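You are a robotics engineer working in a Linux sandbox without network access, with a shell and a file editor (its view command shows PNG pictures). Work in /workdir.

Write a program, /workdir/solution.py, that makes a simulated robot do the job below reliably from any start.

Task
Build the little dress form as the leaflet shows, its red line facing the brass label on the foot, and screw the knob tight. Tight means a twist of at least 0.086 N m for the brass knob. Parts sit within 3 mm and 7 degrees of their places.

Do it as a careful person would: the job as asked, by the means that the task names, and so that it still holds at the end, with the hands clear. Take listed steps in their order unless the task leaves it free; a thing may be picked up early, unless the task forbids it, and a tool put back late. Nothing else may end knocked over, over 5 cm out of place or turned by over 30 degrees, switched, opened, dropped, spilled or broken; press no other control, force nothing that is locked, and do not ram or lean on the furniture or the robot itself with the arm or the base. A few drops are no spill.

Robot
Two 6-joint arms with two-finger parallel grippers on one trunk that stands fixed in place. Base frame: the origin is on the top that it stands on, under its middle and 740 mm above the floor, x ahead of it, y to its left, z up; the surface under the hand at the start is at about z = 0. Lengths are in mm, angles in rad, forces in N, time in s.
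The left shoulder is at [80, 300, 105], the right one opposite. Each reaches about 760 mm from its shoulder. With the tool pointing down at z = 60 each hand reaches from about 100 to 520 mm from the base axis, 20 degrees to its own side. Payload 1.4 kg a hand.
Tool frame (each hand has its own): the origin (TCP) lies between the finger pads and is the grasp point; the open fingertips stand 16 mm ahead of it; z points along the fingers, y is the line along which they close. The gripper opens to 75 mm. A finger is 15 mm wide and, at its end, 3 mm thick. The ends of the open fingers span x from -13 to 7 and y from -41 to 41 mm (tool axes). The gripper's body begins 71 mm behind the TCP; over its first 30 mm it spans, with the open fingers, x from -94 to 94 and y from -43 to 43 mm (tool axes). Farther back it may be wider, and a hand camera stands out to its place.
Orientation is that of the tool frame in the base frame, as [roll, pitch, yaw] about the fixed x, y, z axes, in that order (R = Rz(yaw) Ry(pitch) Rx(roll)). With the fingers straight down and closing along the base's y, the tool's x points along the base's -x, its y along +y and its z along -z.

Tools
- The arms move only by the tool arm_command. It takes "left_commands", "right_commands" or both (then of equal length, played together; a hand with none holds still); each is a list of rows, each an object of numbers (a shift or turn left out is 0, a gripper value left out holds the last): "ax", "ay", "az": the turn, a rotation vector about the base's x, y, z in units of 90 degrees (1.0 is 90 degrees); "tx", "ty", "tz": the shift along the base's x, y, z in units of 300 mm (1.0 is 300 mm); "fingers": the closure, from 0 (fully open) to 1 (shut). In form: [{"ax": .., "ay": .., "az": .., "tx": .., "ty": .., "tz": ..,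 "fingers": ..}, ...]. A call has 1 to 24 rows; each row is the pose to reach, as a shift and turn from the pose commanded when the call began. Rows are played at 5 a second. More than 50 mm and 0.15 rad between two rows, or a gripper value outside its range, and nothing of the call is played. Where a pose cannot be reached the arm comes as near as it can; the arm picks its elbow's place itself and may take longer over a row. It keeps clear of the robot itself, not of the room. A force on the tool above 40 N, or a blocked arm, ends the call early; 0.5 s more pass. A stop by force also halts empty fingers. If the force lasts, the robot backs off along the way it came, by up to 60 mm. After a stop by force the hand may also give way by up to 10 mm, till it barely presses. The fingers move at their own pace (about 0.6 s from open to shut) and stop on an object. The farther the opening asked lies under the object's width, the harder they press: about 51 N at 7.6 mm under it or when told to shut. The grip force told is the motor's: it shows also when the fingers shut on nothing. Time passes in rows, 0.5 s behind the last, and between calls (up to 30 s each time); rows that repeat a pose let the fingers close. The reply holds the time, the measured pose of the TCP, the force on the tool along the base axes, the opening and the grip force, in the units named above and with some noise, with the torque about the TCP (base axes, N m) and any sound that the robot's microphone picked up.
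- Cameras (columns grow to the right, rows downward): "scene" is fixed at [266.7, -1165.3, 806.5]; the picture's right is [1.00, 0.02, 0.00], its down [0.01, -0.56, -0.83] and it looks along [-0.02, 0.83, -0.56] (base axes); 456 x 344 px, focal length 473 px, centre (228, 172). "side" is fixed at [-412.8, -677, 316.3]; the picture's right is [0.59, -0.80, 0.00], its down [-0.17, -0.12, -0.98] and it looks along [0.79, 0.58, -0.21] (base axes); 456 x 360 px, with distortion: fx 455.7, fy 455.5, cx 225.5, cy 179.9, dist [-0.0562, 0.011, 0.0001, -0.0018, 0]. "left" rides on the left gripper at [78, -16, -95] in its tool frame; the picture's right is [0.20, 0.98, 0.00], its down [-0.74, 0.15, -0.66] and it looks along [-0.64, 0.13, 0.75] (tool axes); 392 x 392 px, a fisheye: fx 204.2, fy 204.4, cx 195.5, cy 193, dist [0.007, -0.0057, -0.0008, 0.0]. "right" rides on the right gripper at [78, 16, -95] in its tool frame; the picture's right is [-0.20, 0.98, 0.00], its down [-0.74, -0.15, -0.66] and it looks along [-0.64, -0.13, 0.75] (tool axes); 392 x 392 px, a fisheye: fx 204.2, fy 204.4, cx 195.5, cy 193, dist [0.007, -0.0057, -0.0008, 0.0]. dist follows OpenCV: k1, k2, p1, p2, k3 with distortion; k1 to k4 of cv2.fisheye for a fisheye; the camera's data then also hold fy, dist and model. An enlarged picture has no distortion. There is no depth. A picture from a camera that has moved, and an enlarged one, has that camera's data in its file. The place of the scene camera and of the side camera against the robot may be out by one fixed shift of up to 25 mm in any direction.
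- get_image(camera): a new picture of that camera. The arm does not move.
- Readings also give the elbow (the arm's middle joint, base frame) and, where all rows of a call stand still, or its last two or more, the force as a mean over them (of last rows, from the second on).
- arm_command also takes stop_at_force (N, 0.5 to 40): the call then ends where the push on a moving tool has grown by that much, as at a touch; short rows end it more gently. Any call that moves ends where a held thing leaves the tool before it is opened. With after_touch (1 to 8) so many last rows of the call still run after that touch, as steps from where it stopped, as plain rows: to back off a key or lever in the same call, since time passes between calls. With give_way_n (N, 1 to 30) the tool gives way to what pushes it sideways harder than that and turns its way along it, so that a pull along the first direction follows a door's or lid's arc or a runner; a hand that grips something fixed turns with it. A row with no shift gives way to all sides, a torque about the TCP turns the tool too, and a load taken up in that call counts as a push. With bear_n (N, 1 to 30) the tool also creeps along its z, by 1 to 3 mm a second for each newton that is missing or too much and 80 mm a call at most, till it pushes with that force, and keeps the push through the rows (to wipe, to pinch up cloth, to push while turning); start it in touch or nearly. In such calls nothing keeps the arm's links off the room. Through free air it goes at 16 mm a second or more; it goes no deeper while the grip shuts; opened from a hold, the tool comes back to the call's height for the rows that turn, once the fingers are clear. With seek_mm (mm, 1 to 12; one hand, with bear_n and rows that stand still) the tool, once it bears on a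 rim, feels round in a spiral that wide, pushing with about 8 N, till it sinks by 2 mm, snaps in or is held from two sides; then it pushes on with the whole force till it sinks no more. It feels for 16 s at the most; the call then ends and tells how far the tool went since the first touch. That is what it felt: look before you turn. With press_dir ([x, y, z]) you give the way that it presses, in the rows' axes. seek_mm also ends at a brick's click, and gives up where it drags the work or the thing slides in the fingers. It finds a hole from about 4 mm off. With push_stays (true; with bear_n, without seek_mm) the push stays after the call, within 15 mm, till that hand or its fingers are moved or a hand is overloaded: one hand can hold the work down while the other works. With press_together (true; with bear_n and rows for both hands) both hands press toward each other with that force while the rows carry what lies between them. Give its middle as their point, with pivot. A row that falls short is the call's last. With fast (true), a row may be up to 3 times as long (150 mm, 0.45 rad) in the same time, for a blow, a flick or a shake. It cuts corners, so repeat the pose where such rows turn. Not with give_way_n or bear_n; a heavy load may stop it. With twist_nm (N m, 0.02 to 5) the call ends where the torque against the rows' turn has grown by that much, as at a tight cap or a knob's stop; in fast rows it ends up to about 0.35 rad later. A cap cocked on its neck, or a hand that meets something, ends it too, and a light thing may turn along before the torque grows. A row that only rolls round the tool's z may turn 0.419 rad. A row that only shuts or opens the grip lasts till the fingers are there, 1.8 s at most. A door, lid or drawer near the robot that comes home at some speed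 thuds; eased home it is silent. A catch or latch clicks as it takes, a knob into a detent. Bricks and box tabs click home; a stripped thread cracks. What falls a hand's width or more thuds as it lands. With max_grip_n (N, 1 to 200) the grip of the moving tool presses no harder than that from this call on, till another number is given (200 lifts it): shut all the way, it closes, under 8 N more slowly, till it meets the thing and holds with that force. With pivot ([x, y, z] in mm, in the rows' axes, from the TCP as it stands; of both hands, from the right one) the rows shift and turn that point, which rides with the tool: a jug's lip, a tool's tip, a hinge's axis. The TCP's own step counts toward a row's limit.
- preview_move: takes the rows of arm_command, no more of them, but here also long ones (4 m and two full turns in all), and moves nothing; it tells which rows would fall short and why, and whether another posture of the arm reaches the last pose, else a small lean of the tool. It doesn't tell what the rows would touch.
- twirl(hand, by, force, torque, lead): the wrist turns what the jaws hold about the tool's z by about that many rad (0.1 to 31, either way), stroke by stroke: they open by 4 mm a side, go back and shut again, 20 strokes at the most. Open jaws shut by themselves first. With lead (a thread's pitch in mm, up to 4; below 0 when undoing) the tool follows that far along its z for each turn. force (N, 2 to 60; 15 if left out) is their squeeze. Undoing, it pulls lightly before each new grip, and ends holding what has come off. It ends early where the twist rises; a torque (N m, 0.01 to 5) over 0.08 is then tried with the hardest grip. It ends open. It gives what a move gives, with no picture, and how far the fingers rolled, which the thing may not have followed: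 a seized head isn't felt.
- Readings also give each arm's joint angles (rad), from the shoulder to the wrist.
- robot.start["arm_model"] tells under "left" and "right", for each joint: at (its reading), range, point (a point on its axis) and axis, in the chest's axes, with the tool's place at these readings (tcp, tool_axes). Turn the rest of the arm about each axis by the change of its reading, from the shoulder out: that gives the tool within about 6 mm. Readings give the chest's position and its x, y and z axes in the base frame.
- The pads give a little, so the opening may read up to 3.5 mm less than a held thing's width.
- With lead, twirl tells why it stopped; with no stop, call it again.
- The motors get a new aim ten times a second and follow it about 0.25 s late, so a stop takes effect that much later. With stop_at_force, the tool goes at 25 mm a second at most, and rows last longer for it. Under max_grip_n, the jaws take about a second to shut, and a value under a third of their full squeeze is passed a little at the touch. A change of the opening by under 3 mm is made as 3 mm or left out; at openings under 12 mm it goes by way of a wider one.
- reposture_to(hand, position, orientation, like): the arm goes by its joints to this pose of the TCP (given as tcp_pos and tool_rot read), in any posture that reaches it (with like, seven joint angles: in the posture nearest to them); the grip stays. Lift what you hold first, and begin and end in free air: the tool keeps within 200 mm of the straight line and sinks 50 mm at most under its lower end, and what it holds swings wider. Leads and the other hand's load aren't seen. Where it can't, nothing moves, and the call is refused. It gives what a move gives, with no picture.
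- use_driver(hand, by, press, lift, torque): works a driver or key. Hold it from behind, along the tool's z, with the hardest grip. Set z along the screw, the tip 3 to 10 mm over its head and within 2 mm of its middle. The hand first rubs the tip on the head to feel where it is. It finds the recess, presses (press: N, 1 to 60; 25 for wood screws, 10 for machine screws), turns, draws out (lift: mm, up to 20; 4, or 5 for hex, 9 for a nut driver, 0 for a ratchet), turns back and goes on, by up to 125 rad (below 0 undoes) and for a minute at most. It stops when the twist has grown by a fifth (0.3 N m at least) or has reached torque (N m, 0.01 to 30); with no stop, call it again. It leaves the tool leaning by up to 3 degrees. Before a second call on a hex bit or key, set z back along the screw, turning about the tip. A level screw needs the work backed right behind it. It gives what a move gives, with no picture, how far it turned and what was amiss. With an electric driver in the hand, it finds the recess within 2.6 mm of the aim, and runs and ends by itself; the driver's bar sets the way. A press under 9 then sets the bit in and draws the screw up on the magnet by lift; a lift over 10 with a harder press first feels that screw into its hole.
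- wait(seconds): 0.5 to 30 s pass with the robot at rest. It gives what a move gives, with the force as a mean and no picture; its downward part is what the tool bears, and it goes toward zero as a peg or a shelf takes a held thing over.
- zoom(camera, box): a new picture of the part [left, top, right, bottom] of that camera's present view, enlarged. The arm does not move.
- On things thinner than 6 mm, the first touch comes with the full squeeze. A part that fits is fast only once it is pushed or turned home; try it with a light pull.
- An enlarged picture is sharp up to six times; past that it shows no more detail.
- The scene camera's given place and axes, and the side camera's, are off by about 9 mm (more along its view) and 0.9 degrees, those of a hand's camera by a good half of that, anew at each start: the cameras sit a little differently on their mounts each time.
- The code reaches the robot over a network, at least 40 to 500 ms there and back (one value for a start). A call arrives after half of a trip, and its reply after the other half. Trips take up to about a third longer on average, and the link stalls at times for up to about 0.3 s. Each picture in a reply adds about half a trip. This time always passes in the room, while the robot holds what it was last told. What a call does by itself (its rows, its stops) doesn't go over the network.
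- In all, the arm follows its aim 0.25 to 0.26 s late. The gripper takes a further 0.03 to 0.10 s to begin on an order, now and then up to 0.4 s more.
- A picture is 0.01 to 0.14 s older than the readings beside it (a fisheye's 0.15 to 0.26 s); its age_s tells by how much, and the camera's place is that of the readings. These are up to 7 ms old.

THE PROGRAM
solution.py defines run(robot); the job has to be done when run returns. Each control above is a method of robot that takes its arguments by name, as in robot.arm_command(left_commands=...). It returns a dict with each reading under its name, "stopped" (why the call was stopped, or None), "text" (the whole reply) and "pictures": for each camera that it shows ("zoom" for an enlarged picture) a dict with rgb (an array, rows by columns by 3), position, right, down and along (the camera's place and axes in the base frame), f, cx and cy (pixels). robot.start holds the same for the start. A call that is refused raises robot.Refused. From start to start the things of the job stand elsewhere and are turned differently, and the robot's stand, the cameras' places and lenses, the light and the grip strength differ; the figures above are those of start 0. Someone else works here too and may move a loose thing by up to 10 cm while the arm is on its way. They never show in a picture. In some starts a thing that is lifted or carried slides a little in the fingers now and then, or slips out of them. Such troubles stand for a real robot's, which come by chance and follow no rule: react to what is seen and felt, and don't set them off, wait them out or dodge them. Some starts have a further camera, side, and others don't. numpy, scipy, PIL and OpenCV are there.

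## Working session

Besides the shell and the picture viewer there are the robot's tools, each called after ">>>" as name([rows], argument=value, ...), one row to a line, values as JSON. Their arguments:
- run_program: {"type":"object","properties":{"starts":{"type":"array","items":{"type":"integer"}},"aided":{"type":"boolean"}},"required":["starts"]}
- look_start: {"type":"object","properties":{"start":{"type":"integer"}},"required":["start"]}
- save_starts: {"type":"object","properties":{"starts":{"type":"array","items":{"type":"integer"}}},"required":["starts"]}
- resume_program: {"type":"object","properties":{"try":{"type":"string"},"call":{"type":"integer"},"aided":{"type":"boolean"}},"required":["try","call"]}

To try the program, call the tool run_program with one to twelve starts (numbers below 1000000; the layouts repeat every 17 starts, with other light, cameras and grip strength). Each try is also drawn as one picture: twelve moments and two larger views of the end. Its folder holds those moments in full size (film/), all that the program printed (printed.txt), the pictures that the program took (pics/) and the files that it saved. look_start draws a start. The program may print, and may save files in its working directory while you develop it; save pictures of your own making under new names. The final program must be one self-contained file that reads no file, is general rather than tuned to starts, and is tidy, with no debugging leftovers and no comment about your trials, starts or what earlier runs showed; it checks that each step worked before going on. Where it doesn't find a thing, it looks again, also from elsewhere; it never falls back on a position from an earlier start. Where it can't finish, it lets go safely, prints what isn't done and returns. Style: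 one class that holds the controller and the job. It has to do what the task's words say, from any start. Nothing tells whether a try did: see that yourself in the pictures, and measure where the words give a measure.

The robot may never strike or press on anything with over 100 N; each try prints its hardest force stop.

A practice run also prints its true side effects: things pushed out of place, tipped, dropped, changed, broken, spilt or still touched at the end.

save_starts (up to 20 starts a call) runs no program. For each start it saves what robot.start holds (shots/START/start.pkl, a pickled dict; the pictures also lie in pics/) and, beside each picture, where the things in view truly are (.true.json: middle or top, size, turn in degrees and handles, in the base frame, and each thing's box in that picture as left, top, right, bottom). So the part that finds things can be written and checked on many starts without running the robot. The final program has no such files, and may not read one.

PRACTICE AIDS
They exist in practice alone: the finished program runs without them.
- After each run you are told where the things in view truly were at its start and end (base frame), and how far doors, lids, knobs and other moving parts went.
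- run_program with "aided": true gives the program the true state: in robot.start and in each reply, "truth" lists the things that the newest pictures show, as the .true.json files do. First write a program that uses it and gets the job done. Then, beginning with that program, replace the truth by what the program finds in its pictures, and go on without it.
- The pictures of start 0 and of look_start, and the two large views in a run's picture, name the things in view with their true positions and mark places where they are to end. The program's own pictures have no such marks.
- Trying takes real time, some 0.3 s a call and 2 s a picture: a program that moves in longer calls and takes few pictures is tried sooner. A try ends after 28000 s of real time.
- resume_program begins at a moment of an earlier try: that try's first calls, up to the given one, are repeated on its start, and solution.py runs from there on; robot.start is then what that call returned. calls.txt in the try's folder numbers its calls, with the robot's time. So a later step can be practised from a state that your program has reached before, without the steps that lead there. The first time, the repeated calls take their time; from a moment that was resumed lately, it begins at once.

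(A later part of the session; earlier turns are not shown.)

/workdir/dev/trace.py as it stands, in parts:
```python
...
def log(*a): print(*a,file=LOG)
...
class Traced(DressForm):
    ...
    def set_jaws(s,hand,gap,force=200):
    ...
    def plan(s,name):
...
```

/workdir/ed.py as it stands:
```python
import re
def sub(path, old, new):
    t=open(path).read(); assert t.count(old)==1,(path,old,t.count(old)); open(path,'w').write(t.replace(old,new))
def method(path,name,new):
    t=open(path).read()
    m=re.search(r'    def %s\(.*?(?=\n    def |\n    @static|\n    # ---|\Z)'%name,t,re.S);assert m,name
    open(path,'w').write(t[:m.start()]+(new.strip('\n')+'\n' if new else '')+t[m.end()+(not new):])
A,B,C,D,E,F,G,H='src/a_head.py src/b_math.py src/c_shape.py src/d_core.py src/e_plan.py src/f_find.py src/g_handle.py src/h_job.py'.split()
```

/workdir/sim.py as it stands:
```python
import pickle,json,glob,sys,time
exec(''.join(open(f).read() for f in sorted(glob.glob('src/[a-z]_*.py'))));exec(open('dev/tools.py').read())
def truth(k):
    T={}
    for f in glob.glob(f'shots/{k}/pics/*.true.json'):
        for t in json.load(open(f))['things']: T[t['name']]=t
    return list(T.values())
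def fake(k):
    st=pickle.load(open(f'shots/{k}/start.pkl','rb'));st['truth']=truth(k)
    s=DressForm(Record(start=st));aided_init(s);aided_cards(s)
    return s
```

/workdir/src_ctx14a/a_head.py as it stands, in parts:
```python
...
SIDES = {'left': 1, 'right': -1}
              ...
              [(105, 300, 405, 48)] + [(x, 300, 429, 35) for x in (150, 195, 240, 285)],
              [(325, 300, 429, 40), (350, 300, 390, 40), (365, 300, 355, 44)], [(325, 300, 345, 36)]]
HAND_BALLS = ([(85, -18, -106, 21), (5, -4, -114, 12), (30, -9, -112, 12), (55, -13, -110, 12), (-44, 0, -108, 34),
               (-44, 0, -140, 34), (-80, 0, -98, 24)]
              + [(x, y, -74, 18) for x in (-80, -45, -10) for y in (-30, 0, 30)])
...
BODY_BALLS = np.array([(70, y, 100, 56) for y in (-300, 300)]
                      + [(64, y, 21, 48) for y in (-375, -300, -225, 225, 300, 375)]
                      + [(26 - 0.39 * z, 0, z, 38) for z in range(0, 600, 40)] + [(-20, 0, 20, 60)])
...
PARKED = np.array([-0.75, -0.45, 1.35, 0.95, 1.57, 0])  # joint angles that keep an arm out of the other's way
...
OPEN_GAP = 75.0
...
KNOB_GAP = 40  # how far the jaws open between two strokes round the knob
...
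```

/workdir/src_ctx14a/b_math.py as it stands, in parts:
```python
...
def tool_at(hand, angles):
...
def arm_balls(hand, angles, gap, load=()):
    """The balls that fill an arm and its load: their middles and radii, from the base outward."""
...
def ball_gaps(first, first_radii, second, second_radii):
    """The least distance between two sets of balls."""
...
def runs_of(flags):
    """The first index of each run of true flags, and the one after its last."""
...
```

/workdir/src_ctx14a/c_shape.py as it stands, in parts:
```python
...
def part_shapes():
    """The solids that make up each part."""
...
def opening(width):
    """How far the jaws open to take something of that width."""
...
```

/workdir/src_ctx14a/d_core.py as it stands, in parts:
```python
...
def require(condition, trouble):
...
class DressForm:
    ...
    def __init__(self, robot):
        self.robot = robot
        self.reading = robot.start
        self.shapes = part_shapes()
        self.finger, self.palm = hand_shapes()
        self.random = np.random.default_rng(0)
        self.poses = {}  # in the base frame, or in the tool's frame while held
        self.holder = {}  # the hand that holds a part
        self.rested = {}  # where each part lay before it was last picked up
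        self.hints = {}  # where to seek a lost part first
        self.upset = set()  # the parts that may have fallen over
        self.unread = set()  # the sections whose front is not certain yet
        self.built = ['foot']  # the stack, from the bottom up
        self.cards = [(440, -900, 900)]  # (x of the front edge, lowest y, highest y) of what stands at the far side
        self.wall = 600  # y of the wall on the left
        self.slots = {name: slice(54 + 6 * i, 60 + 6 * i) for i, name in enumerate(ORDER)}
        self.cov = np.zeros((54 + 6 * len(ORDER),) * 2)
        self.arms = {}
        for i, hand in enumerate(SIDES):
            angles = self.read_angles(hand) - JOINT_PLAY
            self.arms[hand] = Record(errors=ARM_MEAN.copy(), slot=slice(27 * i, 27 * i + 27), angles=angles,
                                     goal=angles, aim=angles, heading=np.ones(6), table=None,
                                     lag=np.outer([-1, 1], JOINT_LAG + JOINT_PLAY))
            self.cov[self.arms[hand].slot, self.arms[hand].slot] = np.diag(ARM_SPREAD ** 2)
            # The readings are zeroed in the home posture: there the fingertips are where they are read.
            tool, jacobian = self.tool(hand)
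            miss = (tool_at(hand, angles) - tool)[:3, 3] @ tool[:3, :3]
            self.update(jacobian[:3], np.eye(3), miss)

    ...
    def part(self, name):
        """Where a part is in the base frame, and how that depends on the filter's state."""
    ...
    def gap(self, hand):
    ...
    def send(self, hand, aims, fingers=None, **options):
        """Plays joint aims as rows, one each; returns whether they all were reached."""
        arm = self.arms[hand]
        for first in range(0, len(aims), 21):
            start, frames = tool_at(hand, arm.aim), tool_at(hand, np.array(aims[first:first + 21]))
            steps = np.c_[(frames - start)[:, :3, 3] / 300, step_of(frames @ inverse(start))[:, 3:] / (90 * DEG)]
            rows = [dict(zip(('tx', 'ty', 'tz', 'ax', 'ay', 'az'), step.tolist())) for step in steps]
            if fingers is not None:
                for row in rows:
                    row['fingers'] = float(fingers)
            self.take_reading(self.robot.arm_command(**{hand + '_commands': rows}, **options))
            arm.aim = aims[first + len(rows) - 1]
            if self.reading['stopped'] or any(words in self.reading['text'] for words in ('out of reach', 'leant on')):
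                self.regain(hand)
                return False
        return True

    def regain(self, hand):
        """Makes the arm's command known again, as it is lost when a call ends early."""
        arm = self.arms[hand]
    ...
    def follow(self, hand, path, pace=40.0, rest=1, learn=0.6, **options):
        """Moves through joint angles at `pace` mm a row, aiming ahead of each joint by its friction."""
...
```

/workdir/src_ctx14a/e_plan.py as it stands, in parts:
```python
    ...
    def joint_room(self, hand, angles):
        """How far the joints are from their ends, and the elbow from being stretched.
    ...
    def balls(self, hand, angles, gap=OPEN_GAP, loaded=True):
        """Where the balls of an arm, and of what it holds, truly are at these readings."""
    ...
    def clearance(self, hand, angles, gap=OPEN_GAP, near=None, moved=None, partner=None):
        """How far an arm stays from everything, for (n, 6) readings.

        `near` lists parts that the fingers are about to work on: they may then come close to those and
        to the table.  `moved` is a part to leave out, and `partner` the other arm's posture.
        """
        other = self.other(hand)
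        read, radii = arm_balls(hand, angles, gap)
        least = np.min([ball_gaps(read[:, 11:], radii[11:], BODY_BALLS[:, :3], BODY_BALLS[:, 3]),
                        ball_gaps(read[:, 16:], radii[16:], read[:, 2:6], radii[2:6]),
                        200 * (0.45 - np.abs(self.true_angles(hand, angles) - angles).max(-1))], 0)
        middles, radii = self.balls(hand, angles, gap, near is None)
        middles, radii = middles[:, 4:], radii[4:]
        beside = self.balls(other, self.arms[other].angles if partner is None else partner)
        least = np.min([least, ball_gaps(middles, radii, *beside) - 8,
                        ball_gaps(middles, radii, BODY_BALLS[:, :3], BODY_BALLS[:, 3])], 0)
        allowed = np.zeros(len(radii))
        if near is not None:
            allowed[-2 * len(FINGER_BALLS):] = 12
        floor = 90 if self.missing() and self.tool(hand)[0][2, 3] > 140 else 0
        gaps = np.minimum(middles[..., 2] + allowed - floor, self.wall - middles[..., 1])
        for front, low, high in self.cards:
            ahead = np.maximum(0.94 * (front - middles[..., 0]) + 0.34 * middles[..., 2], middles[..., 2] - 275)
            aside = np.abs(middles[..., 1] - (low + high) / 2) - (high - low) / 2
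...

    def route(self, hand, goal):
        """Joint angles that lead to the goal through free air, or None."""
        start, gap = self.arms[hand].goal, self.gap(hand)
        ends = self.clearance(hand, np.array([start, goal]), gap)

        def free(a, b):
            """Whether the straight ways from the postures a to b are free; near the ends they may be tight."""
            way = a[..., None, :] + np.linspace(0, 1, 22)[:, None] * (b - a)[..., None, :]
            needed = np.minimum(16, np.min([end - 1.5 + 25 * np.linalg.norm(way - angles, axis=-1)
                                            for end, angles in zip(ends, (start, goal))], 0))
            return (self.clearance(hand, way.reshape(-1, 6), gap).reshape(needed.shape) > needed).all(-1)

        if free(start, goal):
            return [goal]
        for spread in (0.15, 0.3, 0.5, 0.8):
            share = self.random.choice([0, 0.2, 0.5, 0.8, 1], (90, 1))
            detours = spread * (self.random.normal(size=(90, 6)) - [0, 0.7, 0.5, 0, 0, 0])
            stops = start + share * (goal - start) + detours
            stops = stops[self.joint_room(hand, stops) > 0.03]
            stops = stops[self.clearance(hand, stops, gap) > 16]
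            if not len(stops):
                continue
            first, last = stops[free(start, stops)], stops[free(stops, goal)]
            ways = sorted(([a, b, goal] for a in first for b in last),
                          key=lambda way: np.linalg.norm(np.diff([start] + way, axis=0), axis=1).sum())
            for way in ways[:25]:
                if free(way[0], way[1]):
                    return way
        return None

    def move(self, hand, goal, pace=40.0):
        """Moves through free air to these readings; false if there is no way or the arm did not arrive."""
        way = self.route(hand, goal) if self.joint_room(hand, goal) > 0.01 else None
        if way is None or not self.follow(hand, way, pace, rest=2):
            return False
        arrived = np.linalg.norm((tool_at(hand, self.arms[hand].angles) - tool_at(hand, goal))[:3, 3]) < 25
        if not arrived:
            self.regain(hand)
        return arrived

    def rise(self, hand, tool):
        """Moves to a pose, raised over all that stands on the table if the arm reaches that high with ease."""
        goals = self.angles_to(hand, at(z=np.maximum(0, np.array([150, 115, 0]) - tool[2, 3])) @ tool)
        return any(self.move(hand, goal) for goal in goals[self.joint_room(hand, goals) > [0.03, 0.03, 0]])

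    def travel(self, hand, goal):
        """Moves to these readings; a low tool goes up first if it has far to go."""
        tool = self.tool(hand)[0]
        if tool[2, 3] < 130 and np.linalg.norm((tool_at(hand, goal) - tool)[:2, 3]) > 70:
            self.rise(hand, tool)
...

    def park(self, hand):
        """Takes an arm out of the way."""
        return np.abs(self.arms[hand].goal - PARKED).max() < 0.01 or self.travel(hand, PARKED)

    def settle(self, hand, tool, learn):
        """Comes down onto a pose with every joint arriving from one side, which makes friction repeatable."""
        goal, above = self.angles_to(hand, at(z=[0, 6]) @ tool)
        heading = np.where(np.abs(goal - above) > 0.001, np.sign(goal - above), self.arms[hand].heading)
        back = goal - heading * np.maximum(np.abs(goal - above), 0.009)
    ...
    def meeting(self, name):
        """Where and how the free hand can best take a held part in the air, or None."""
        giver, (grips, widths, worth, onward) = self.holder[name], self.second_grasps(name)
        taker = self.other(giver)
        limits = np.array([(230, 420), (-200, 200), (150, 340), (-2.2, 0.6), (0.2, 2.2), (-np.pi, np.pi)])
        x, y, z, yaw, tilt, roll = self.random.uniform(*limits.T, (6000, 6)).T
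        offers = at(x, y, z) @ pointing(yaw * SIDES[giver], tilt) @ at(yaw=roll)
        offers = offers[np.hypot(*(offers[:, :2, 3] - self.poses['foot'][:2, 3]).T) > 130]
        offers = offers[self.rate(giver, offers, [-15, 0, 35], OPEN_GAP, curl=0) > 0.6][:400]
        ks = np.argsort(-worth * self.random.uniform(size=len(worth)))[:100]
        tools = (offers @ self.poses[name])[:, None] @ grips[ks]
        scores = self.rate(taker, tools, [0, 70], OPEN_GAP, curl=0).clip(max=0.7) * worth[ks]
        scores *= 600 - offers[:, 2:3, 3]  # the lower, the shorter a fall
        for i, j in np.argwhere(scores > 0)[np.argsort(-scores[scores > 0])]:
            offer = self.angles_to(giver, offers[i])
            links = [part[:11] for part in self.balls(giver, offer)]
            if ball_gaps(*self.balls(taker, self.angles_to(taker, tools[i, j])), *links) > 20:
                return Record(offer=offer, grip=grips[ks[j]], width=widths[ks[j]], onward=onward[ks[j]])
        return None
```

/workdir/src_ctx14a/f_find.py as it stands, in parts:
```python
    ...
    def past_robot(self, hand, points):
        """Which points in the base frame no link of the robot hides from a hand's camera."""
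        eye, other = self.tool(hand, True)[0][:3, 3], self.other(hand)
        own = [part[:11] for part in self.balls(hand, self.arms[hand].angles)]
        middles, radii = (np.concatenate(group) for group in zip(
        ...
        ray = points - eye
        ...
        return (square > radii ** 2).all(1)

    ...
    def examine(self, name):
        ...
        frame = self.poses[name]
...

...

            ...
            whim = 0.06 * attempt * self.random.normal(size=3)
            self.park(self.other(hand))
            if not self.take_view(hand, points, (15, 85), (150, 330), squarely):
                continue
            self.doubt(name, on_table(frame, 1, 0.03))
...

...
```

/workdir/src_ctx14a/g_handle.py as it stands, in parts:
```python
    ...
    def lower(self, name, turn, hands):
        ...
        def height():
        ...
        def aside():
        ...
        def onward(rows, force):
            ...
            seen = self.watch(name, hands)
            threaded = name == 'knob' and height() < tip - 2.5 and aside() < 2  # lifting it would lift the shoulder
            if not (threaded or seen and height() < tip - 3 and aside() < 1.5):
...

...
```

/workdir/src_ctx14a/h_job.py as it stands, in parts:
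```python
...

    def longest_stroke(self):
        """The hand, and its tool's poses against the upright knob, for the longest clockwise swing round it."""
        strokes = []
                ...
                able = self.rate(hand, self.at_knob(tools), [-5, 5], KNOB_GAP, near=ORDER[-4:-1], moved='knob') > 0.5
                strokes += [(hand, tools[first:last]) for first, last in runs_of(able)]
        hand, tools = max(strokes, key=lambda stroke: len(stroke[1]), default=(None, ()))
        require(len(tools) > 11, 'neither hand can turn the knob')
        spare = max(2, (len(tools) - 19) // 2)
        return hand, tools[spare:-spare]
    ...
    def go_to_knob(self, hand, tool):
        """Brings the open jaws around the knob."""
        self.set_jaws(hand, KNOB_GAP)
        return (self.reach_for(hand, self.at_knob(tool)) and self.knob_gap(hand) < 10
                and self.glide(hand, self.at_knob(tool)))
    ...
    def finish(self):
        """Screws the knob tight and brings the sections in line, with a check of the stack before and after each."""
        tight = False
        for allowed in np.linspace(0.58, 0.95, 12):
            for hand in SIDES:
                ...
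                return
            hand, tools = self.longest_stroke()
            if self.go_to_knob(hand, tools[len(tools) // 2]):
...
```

View /workdir/v/a.png

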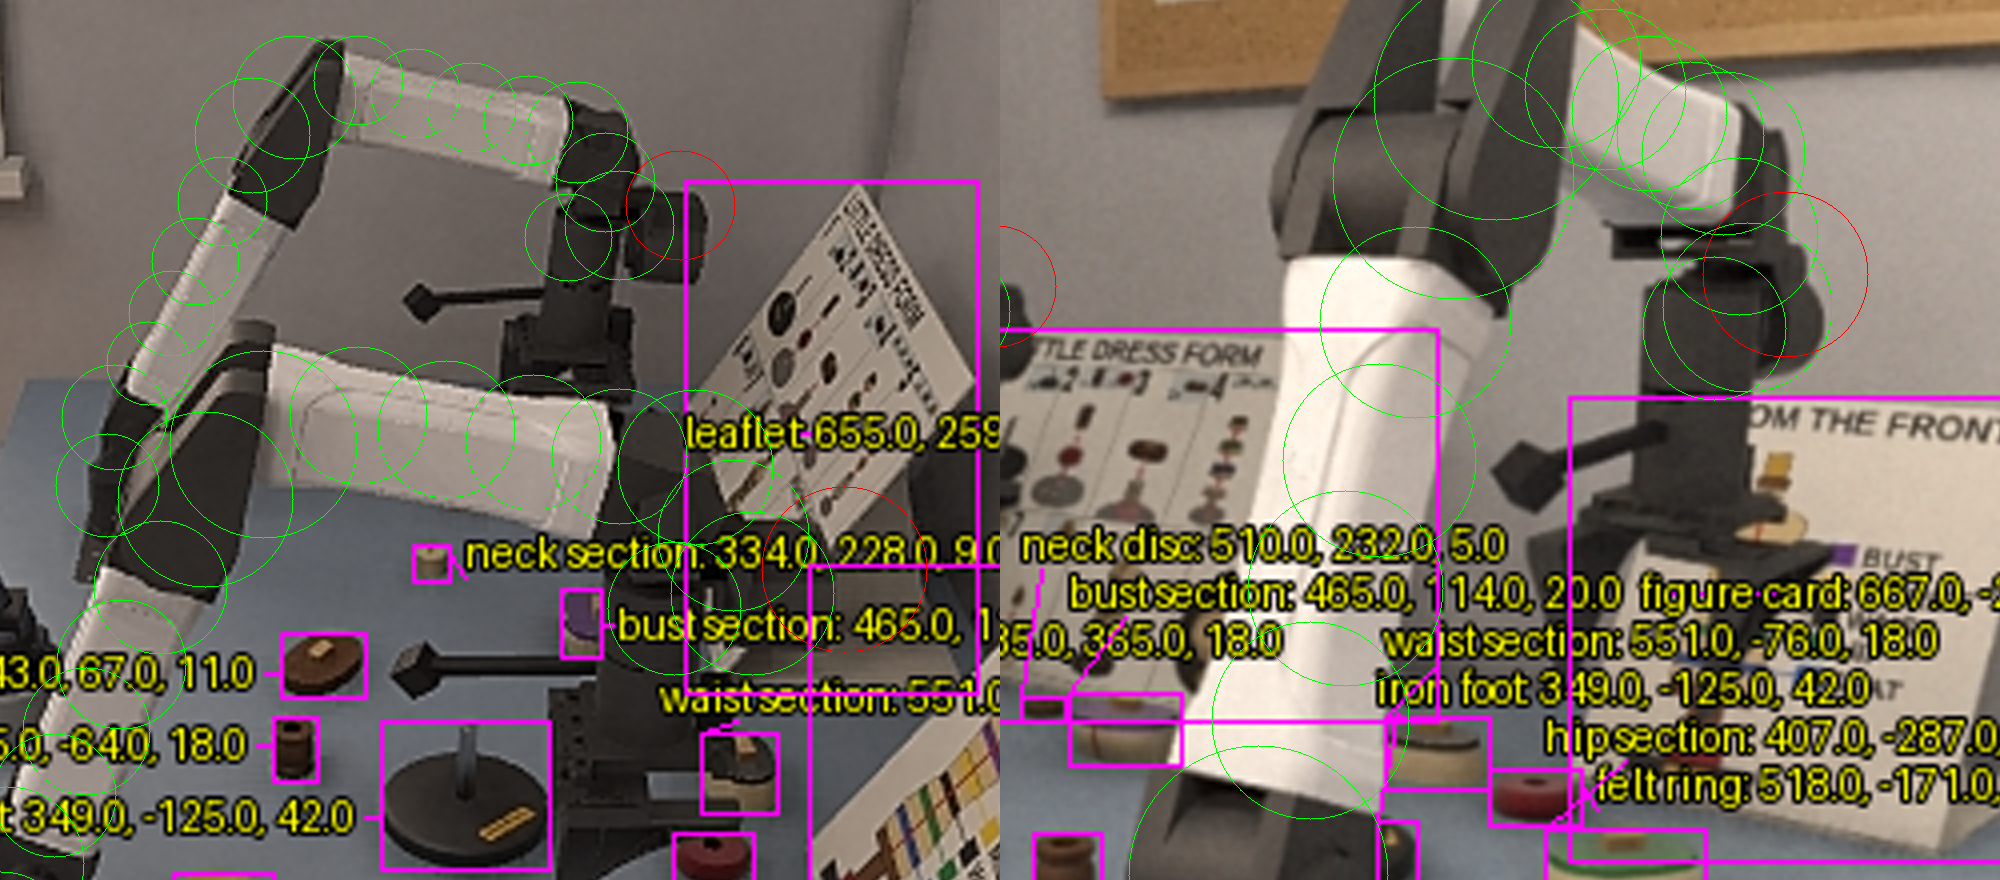

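```bash
cd /workdir && cat > p1.py <<'E'
from ed import *
sub(A,"[(325, 300, 429, 40), (350, 300, 390, 40), (365, 300, 355, 44)], [(325, 300, 345, 36)]]",
"[(325, 300, 429, 40), (350, 300, 390, 40), (365, 300, 355, 44)],\n              [(325, 300, 345, 36), (409, 300, 365, 45)]]\nWRIST, HAND = 11, 17  # where these begin among an arm's balls")
sub(E,'''        read, radii = arm_balls(hand, angles, gap)
        least = np.min([ball_gaps(read[:, 11:], radii[11:], BODY_BALLS[:, :3], BODY_BALLS[:, 3]),
                        ball_gaps(read[:, 16:], radii[16:], read[:, 2:6], radii[2:6]),
''','''        partner = self.arms[other].angles if partner is None else partner
        read, radii = arm_balls(hand, angles, gap)  # the robot guards itself by its readings
        least = np.min([ball_gaps(read[:, WRIST:], radii[WRIST:], BODY_BALLS[:, :3], BODY_BALLS[:, 3]),
                        ball_gaps(read[:, HAND:], radii[HAND:], read[:, 2:6], radii[2:6]),
                        ball_gaps(read[:, 4:], radii[4:], *arm_balls(other, partner, OPEN_GAP)),
''')
sub(E,'''        beside = self.balls(other, self.arms[other].angles if partner is None else partner)
        least = np.min([least, ball_gaps(middles, radii, *beside) - 8,
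''','''        least = np.min([least, ball_gaps(middles, radii, *self.balls(other, partner)) - 8,
''')
sub(E,'''    def route(self, hand, goal):
        """Joint angles that lead to the goal through free air, or None."""''','''    def route(self, hand, goal, margin):
        """Joint angles that lead to the goal through free air with that margin, or None."""''')
sub(E,'''            needed = np.minimum(16, np.min([end - 1.5 + 25 * np.linalg.norm(way - angles, axis=-1)
                                            for end, angles in zip(ends, (start, goal))], 0))
''','''            needed = np.min([end - 1.5 + 25 * np.linalg.norm(way - angles, axis=-1)
                             for end, angles in zip(ends, (start, goal))], 0).clip(max=margin)
''')
sub(E,"stops[self.clearance(hand, stops, gap) > 16]","stops[self.clearance(hand, stops, gap) > margin]")
method(E,'move','''
    def move(self, hand, goal, pace=40.0):
        """Moves through free air to these readings, by a wider way if the robot shuns the first; true on arrival."""
        other = self.other(hand)
        if self.joint_room(hand, goal) < 0.01 or ball_gaps(
                *self.balls(hand, goal, self.gap(hand)), *self.balls(other, self.arms[other].angles)) < 0:
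            return False
        for margin in (16, 40):
            way = self.route(hand, goal, margin)
            if way is None:
                return False
            if self.follow(hand, way, pace, rest=2):
                if np.linalg.norm((tool_at(hand, self.arms[hand].angles) - tool_at(hand, goal))[:3, 3]) < 25:
                    return True
                self.regain(hand)
            if not self.shunned:
                return False
        return False
''')
method(E,'park','''
    def park(self, hand):
        """Takes an arm out of the way; if the other one bars its way, that one goes first."""
        def parks(which):
            return np.abs(self.arms[which].goal - PARKED).max() < 0.01 or self.travel(which, PARKED)

        return any(parks(which) and which == hand for which in (hand, self.other(hand), hand))
''')
sub(E,"links = [part[:11] for","links = [part[:WRIST] for")
sub(F,"own = [part[:11] for","own = [part[:WRIST] for")
sub(D,'''            if self.reading['stopped'] or any(words in self.reading['text'] for words in ('out of reach', 'leant on')):
                self.regain(hand)
                return False
''','''            self.shunned = any(words in self.reading['text'] for words in ('out of reach', 'leant on'))
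            if self.shunned or self.reading['stopped']:
                for either in SIDES:
                    self.regain(either)
                return False
''')
sub(D,'''        self.shapes = part_shapes()
''','''        self.shunned = False  # whether the robot fell short of the last rows, to keep clear of itself
        self.shapes = part_shapes()
''')
sub(G,"threaded = name == 'knob' and height() < tip - 2.5 and aside() < 2  #","threaded = name == 'knob' and height() < tip - 2.5  #")
sub(G,'''                return False
        while height() > 1''','''                return False
        if name == 'knob':
            onward(2, 2)
            return True
        while height() > 1''')
sub(G,'''        self.park(self.other(hand))
        self.set_jaws(hand, opening(plan.width))
        if not (self.approach''','''        self.park(self.other(hand))
        self.set_jaws(hand, opening(plan.width))
        if not (self.approach''')
sub(H,'''    def longest_stroke(self):
        """The hand, and its tool's poses against the upright knob, for the longest clockwise swing round it."""''',
'''    def long_stroke(self, whim):
        """The hand, and its tool's poses against the upright knob, for a long clockwise swing round it.

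        Without a whim it is the longest.
        """''')
sub(H,'''                strokes += [(hand, tools[first:last]) for first, last in runs_of(able)]
        hand, tools = max(strokes, key=lambda stroke: len(stroke[1]), default=(None, ()))
        require(len(tools) > 11, 'neither hand can turn the knob')
''','''                strokes += [(hand, tools[first:last]) for first, last in runs_of(able) if last - first > 11]
        require(strokes, 'neither hand can turn the knob')
        hand, tools = max(strokes, key=lambda stroke: len(stroke[1]) * np.exp(whim * self.random.normal()))
''')
sub(H,'''        self.set_jaws(hand, KNOB_GAP)
        return (self.reach_for''','''        self.regain(hand)
        self.set_jaws(hand, KNOB_GAP)
        return (self.reach_for''')
sub(H,'''        tight = False
        for allowed in np.linspace(0.58, 0.95, 12):''','''        tight = False
        for attempt, allowed in enumerate(np.linspace(0.58, 0.95, 12)):''')
sub(H,"self.longest_stroke()","self.long_stroke(0.15 * (attempt - tight))")
E
PYTHONPATH=. python p1.py && grep -n "longest_stroke\|def route\|def move\|def park" dev/*.py dry* t4*.py | head; sed -n 80,200p dev/trace.py; cat dev/full.py; cat dry
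```

```text
dev/k2.py:2:    s=Aided(robot);hand,tools=s.longest_stroke();tools=tools[2:-2];o=s.other(hand)
dev/k3.py:6:    s=Aided(robot);hand,tools=s.longest_stroke();tools=tools[2:-2];o=s.other(hand);hands=[hand,o]
dev/k4.py:7:    s=K(robot);hand,tools=s.longest_stroke();s.say(hand,len(tools));s.screw(hand,tools);s.straighten(hand,tools);s.back_off(hand)
dev/lib0.py:51:    def move(s,h,p=None,R=None,fingers=None,step=40,ang=0.14,hold=0,verbose=False,**kw):
dev/u1.py:7:    hand,tools=s.longest_stroke()
dev/u2.py:7:    hand,tools=s.longest_stroke()
dev/x1.py:3:    hand,tools=s.longest_stroke();s.say(hand,len(tools))
dev/x2.py:3:    hand,tools=s.longest_stroke()
t42.py:18:    hand,tools=s.longest_stroke();print(s.angles_to(hand,s.at_knob(tools))[::3])
        r=super().glide(hand,tool,pace,**k);n=[n for n in s.holder if s.holder[n]==hand]
        if pace==3 or not r: s.say('glide',r,n and 'foot' in s.poses and s.rel(n[0]),'F',s.reading[hand+'_contact_force'])
        return r
    def plan(s,name):
        m=s.mark();p=super().plan(name)
        s.say('plan',name,m,s.poses[name][:3,3],p and '%s tilt %d w %.0f score %.2f'%(p.hand,180-tilt_of(p.grip)/DEG,p.width,p.score),p and p.way,p and p.way=='table' and p.place[:2,3]);return p
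def traced(name,always):
    f=getattr(DressForm,name)
    def g(s,*a,**k):
        if always: s.say(name,*[x for x in a if isinstance(x,str)],s.mark());s.depth+=1
        r=f(s,*a,**k)
        if always: s.depth-=1
        if r is False or (r is None and name in('viewpoint','route')): s.say(name,'FAILED',*[x for x in a if isinstance(x,str)])
        return r
    setattr(Traced,name,g)
for n in 'pick set_down put_on lose survey screw hand_over put_aside examine'.split():
    if hasattr(DressForm,n): traced(n,True)
for n in 'move settle align lower still_held take_view route confirm'.split():
    if hasattr(DressForm,n): traced(n,False)
def logged(name,fmt):
    f=getattr(DressForm,name)
    def g(s,*a,**k):
        r=f(s,*a,**k);x=fmt(s,r,a,k)
        if x: s.say(name,*x)
        return r
    setattr(Traced,name,g)
logged('knob_gap',lambda s,r,a,k:['%.2f'%r,s.poses['knob'][:3,3],(s.tool(a[0])[0]@at(z=9)-s.poses['knob'])[:3,3]])
def true_offsets(s):
    t=s.robot.truth
    if not all(n in t for n in KEYED+['foot','knob']): return ''
    F=at(*t['foot']['centre'],yaw=t['foot']['yaw']*DEG);o=[]
    for n in KEYED:
        P=np.vstack([x.points for x in s.shapes[n]]);o.append((inverse(F)@at(*t[n]['centre'],yaw=t[n]['yaw']*DEG)@at(y=-(P[:,1].min()+P[:,1].max())/2))[:2,3])
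    return 'knob %d true %s max %.1f yaws %s'%((t['knob']['yaw']-t['shoulder']['yaw'])%360,o[-1],np.hypot(*np.array(o).T).max(),[int((t[n]['yaw']-t['foot']['yaw']+(90 if n=='plate' else 180))%(180 if n=='plate' else 360)-(90 if n=='plate' else 180)) for n in KEYED])
logged('inspect',lambda s,r,a,k:['twists',np.round(r[1]/DEG,1),r[0][-1],'max %.1f'%np.hypot(*r[0].T).max(),true_offsets(s)])
def _swing(s,hand,tools,pace=30,**k):
    r=DressForm.swing(s,hand,tools,pace,**k)
    if k.get('learn')==0.3: s.tq=s.tq+['%d'%(s.reading[hand+'_wrist_torque'][2]*100)+'!'*(not r)];s.ff=s.reading[hand+'_contact_force']
    elif s.tq: s.say('stroke',' '.join(s.tq),'F',s.ff);s.tq=[]
    return r
Traced.swing=_swing;Traced.tq=[]
traced('rock',True);traced('finish',True);traced('grip_knob',False);traced('go_to_knob',False)
def _fit_anew(s,name,spot,hand,picture):
    s.tried=[];t=DressForm.fit_anew(s,name,spot,hand,picture)
    if t.quality>.5: s.fits.append(t.fit)
    s.line.append('<%s %d,%d q%.2f t%d%s>'%(name[:4],*spot,t.quality,tilt_of(t.seed)/DEG,'L'*int(t.slack.any())));return t
Traced.fit_anew=_fit_anew
logged('map_table',lambda s,r,a,k:[s.wall,np.array(s.cards).tolist()])
_move=Traced.move
def _move2(s,hand,goal,pace=40.):
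    r=_move(s,hand,goal,pace)
    if r:
        e=s.arms[hand].errors;d=(true_tool(hand,s.arms[hand].angles,e)-true_tool(hand,goal,e))[:3,3]
        if np.linalg.norm(d)>7: s.say('arrive',hand,d)
    return r
Traced.move=_move2

def _front(s,name,hand,picture):
    r=DressForm.front_shown(s,name,hand,picture)
    solid,frame,bl=s.shapes[name][0],s.in_view(name,hand)[0],s.blockers(hand,name)
    line=np.flatnonzero((solid.paints==PAINT['red'])&(np.roll(solid.paints,1)==PAINT['cream']));o=[]
    for faces in(line,line-20):
        st=s.colours_on(solid,faces,np.arange(-7,8),frame,picture,bl,.55);o+=[np.sort(st[...,2])[:,10]-st[:,3:12,2].min(1),(likeness(st,PAINT['cream'],16)>.5).sum(1)]
    e=inverse(frame)[:3,3];s.say('front',name,r,'sq %.2f d %d'%(unit(e)[1],np.linalg.norm(e)),*o);return r
Traced.front_shown=_front
logged('meeting',lambda s,r,a,k:[r and 'onward %d w %.0f tilt %d at %s'%(r.onward,r.width,180-tilt_of(r.grip)/DEG,tool_at(s.holder[a[0]],r.offer)[:3,3])])

def truths(s):
    return {short(t['name']):t for cam in ('scene',) for t in s.robot.get_image(camera=cam).get('truth',[])}
class Full(Traced):
    def lose(s,name):
        t=truths(s).get(name);s.say('TRUE',name,'held' if name in s.holder else '',s.part(name)[0][:3,3],t and (t['centre'],t['yaw'],'tilt',t['tilt']));super().lose(name)
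def run(robot):
    s=Full(robot);t=time.process_time()
    for step in (s.build,s.withdraw):
        try: step()
        except (Unfinished,robot.Refused) as e: print('NOT DONE',e);s.say('NOT DONE',e)
    s.say('end',s.mark(),'cpu %d'%(time.process_time()-t))
#!/bin/bash
export OMP_NUM_THREADS=1; python t15.py 0 1 2 3 4 5 6 7 > a.txt 2>&1 & python t15.py 8 9 10 11 12 13 14 15 16 > b.txt 2>&1; wait; cat a.txt b.txt | sed -E 's/ [a-z]{4}:(0\.[6-9].|1\.00)//g; s/ [a-z]{4}>:0\.[5-9].//g; s/ insp//g'
```

```bash
cd /workdir && ./mk && awk 'length>120' solution.py && time ./dry
```

```text
0 310 211 20s
1 311 211 20s midr>:0.41
2 298 205 24s knol:0.58
3 273 193 19s noroute-<genexpr> noroute-<genexpr> busl:0.58 shor>:0.43 shol:0.51
4 280 199 15s
5 286 199 21s necr:0.36 disr:0.27
6 296 202 18s NOWATCH necl:0.56 disl>:0.48 disl:0.58 knol>:0.36
7 285 199 21s knor>:0.35
8 281 199 22s necl:0.37 disl:0.38
9 247 181 11s wail:0.51
10 292 199 19s noroute-travel noroute-travel shor>:0.45 shor:0.53 NOWATCH NOWATCH
11 284 199 19s
12 309 211 18s
13 282 199 17s hipl:0.56 shol>:0.44 shol:0.52 knol>:0.45
14 285 199 18s shol:0.48 knol>:0.48
15 285 199 16s
16 311 211 25s
real	2m51.260s
user	5m6.004s
sys	0m22.833s
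```

```bash
cd /workdir && cat t15.py; cat src_ctx14a/[a-z]_*.py > /tmp/old_solution.py; sed 's#solution.py#/tmp/old_solution.py#' t15.py > t15o.py; export OMP_NUM_THREADS=1; python t15o.py 3 10 & python t15o.py 6; wait
```

```text
import sys,os
exec(open('sim.py').read())
class Dry(DressForm):
    def send(s,hand,aims,fingers=None,**o):
        arm=s.arms[hand];arm.aim=aims[-1];arm.angles=aims[-1]-np.where(arm.heading>0,arm.lag[1],arm.lag[0]);s.calls+=1
        if len(s.built)==13:
            s.strokes+=1;s.reading[hand+'_wrist_torque']=[0,0,0.3*(s.strokes>60)]
        return True
    def regain(s,hand): a=s.arms[hand];a.aim=a.goal=a.angles
    def press(s,hand,direction,rows,force):
        a=s.arms[hand];d=min(rows*3,6 if rows==2 and force==2 else 99)
        n=[n for n in s.holder if s.holder[n]==hand]
        if n and direction is not DOWN: d=min(d,(inverse(s.seat(n[0])[0])@s.part(n[0])[0])[2,3]+.1)
        if rows==2 and force==2: d=5
        if direction is DOWN: d=7.9
        q=s.angles_to(hand,at(*d*direction)@s.tool(hand)[0]);a.angles=a.goal=a.aim=q;return d
    def picture(s,hand,points=None): s.pics+=1
    def measure(s,*a,**k): return True
    def review(s,*a): return True
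    def lose(s,n): s.log.append("LOSE")
    def close_on(s,hand,name,width): s.reading[hand+'_finger_gap']=width-2;s.reading[hand+'_finger_force']=30;s.hold(name,hand);return True
    def close_on_felt(s,hand): return s.close_on(hand,50)
    def set_jaws(s,hand,gap,force=200): s.reading[hand+'_finger_gap']=max(gap,20 if force<100 else 0);return True
    def plan(s,name):
        p=super().plan(name);s.log.append('%s%s:%.2f'%(name[:3],'' if p is None else p.hand[0]+{'stack':'','table':'>','hand':'H'}[p.way],p.score if p else 0));return p
    def move(s,hand,goal,pace=40.):
        r=super().move(hand,goal,pace)
        if not r and s.joint_room(hand,goal)>.01: s.log.append('noroute-'+sys._getframe(1).f_code.co_name)
        return r
    def longest_stroke(s): h,t=super().longest_stroke();s.log.append('%s%d'%(h[0],len(t)));return h,t
    def watch_from_aside(s,*a,**k):
        r=super().watch_from_aside(*a,**k)
        if len(r)<2: s.log.append('NOWATCH')
        elif 0:
            u,v=[s.tool(h,True)[0][:3,3]-a[1] for h in r];s.log.append('(%d %d %d)'%(np.linalg.norm(v),np.arcsin(unit(v)[2])/DEG,np.arccos(unit(u[:2])@unit(v[:2]))/DEG))
        return r
    def inspect(s): super().inspect();s.tw+=1;s.log.append('insp');return np.ones((7,2))*.5,np.full(7,0.2 if s.tw<3 else 0)
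for k in map(int,sys.argv[1:]) if __name__=='__main__' else ():
    st=pickle.load(open(f'shots/{k}/start.pkl','rb'));st['truth']=truth(k)
    s=Dry(Record(start=st));aided_init(s);aided_cards(s);s.wall=680;[a.errors.__setitem__(slice(6,9),eval(os.environ.get('SH','[0,0,0]'))) for a in s.arms.values()];s.calls=s.pics=s.strokes=s.tw=0;s.log=[];t=time.time()
    for f in (s.build,s.withdraw):
        try: f()
        except Unfinished as e: s.log.append('NOT DONE '+str(e))
    print(k,s.calls,s.pics,'%ds'%(time.time()-t),' '.join(s.log),flush=True)
3 273 193 18s rinr:0.99 slel:0.97 noroute-<genexpr> noroute-<genexpr> plar:0.91 seal:0.82 hipr:0.86 wair:0.91 midl>:0.53 midl:0.65 busl:0.58 shor>:0.43 shol:0.51 necl:0.60 disl:0.62 knol:0.91 insp insp insp
6 296 202 19s rinr:1.00 sler:0.98 plar:0.99 seal:0.90 hipr:0.89 wail>:0.71 wair:0.95 midr:0.94 busl>:0.70 busr:0.93 shor:0.88 NOWATCH necl:0.56 disl>:0.48 disl:0.58 knol>:0.36 knor:0.93 insp insp insp
10 292 199 18s rinr:0.99 sler:0.98 noroute-travel noroute-travel plar:0.90 seal:0.70 hipr:0.89 wail:0.68 midr:0.66 busl>:0.54 busl:0.68 shor>:0.45 shor:0.53 NOWATCH necr:0.69 NOWATCH disl>:0.56 disr:0.71 knor>:0.51 knor:0.98 insp insp insp
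```

```bash
cd /workdir && cat > sm <<'E'
#!/bin/bash
# summary of a run
for d in $(ls -d runs/$1_start* | sort -V); do echo "== ${d##*start}: $(tail -1 $d/log.txt | cut -c1-50) | $(grep -o '[a-z_]* FAILED\|STOPPED\|OUT OF\|LEANT\|SOUND\|lose [a-z]*\|hand_over\|put_aside\|NOT DONE.*\|rock' $d/log.txt | sed 's/ FAILED/!/' | sort | uniq -c | awk '{n=$1;$1="";printf "%s x%d,",$0,n}')"; grep inspect $d/log.txt | tail -1 | cut -c8-170; done
E
chmod +x sm; ./mk dev/tools.py dev/trace.py dev/full.py
```

```text
(no output)
```

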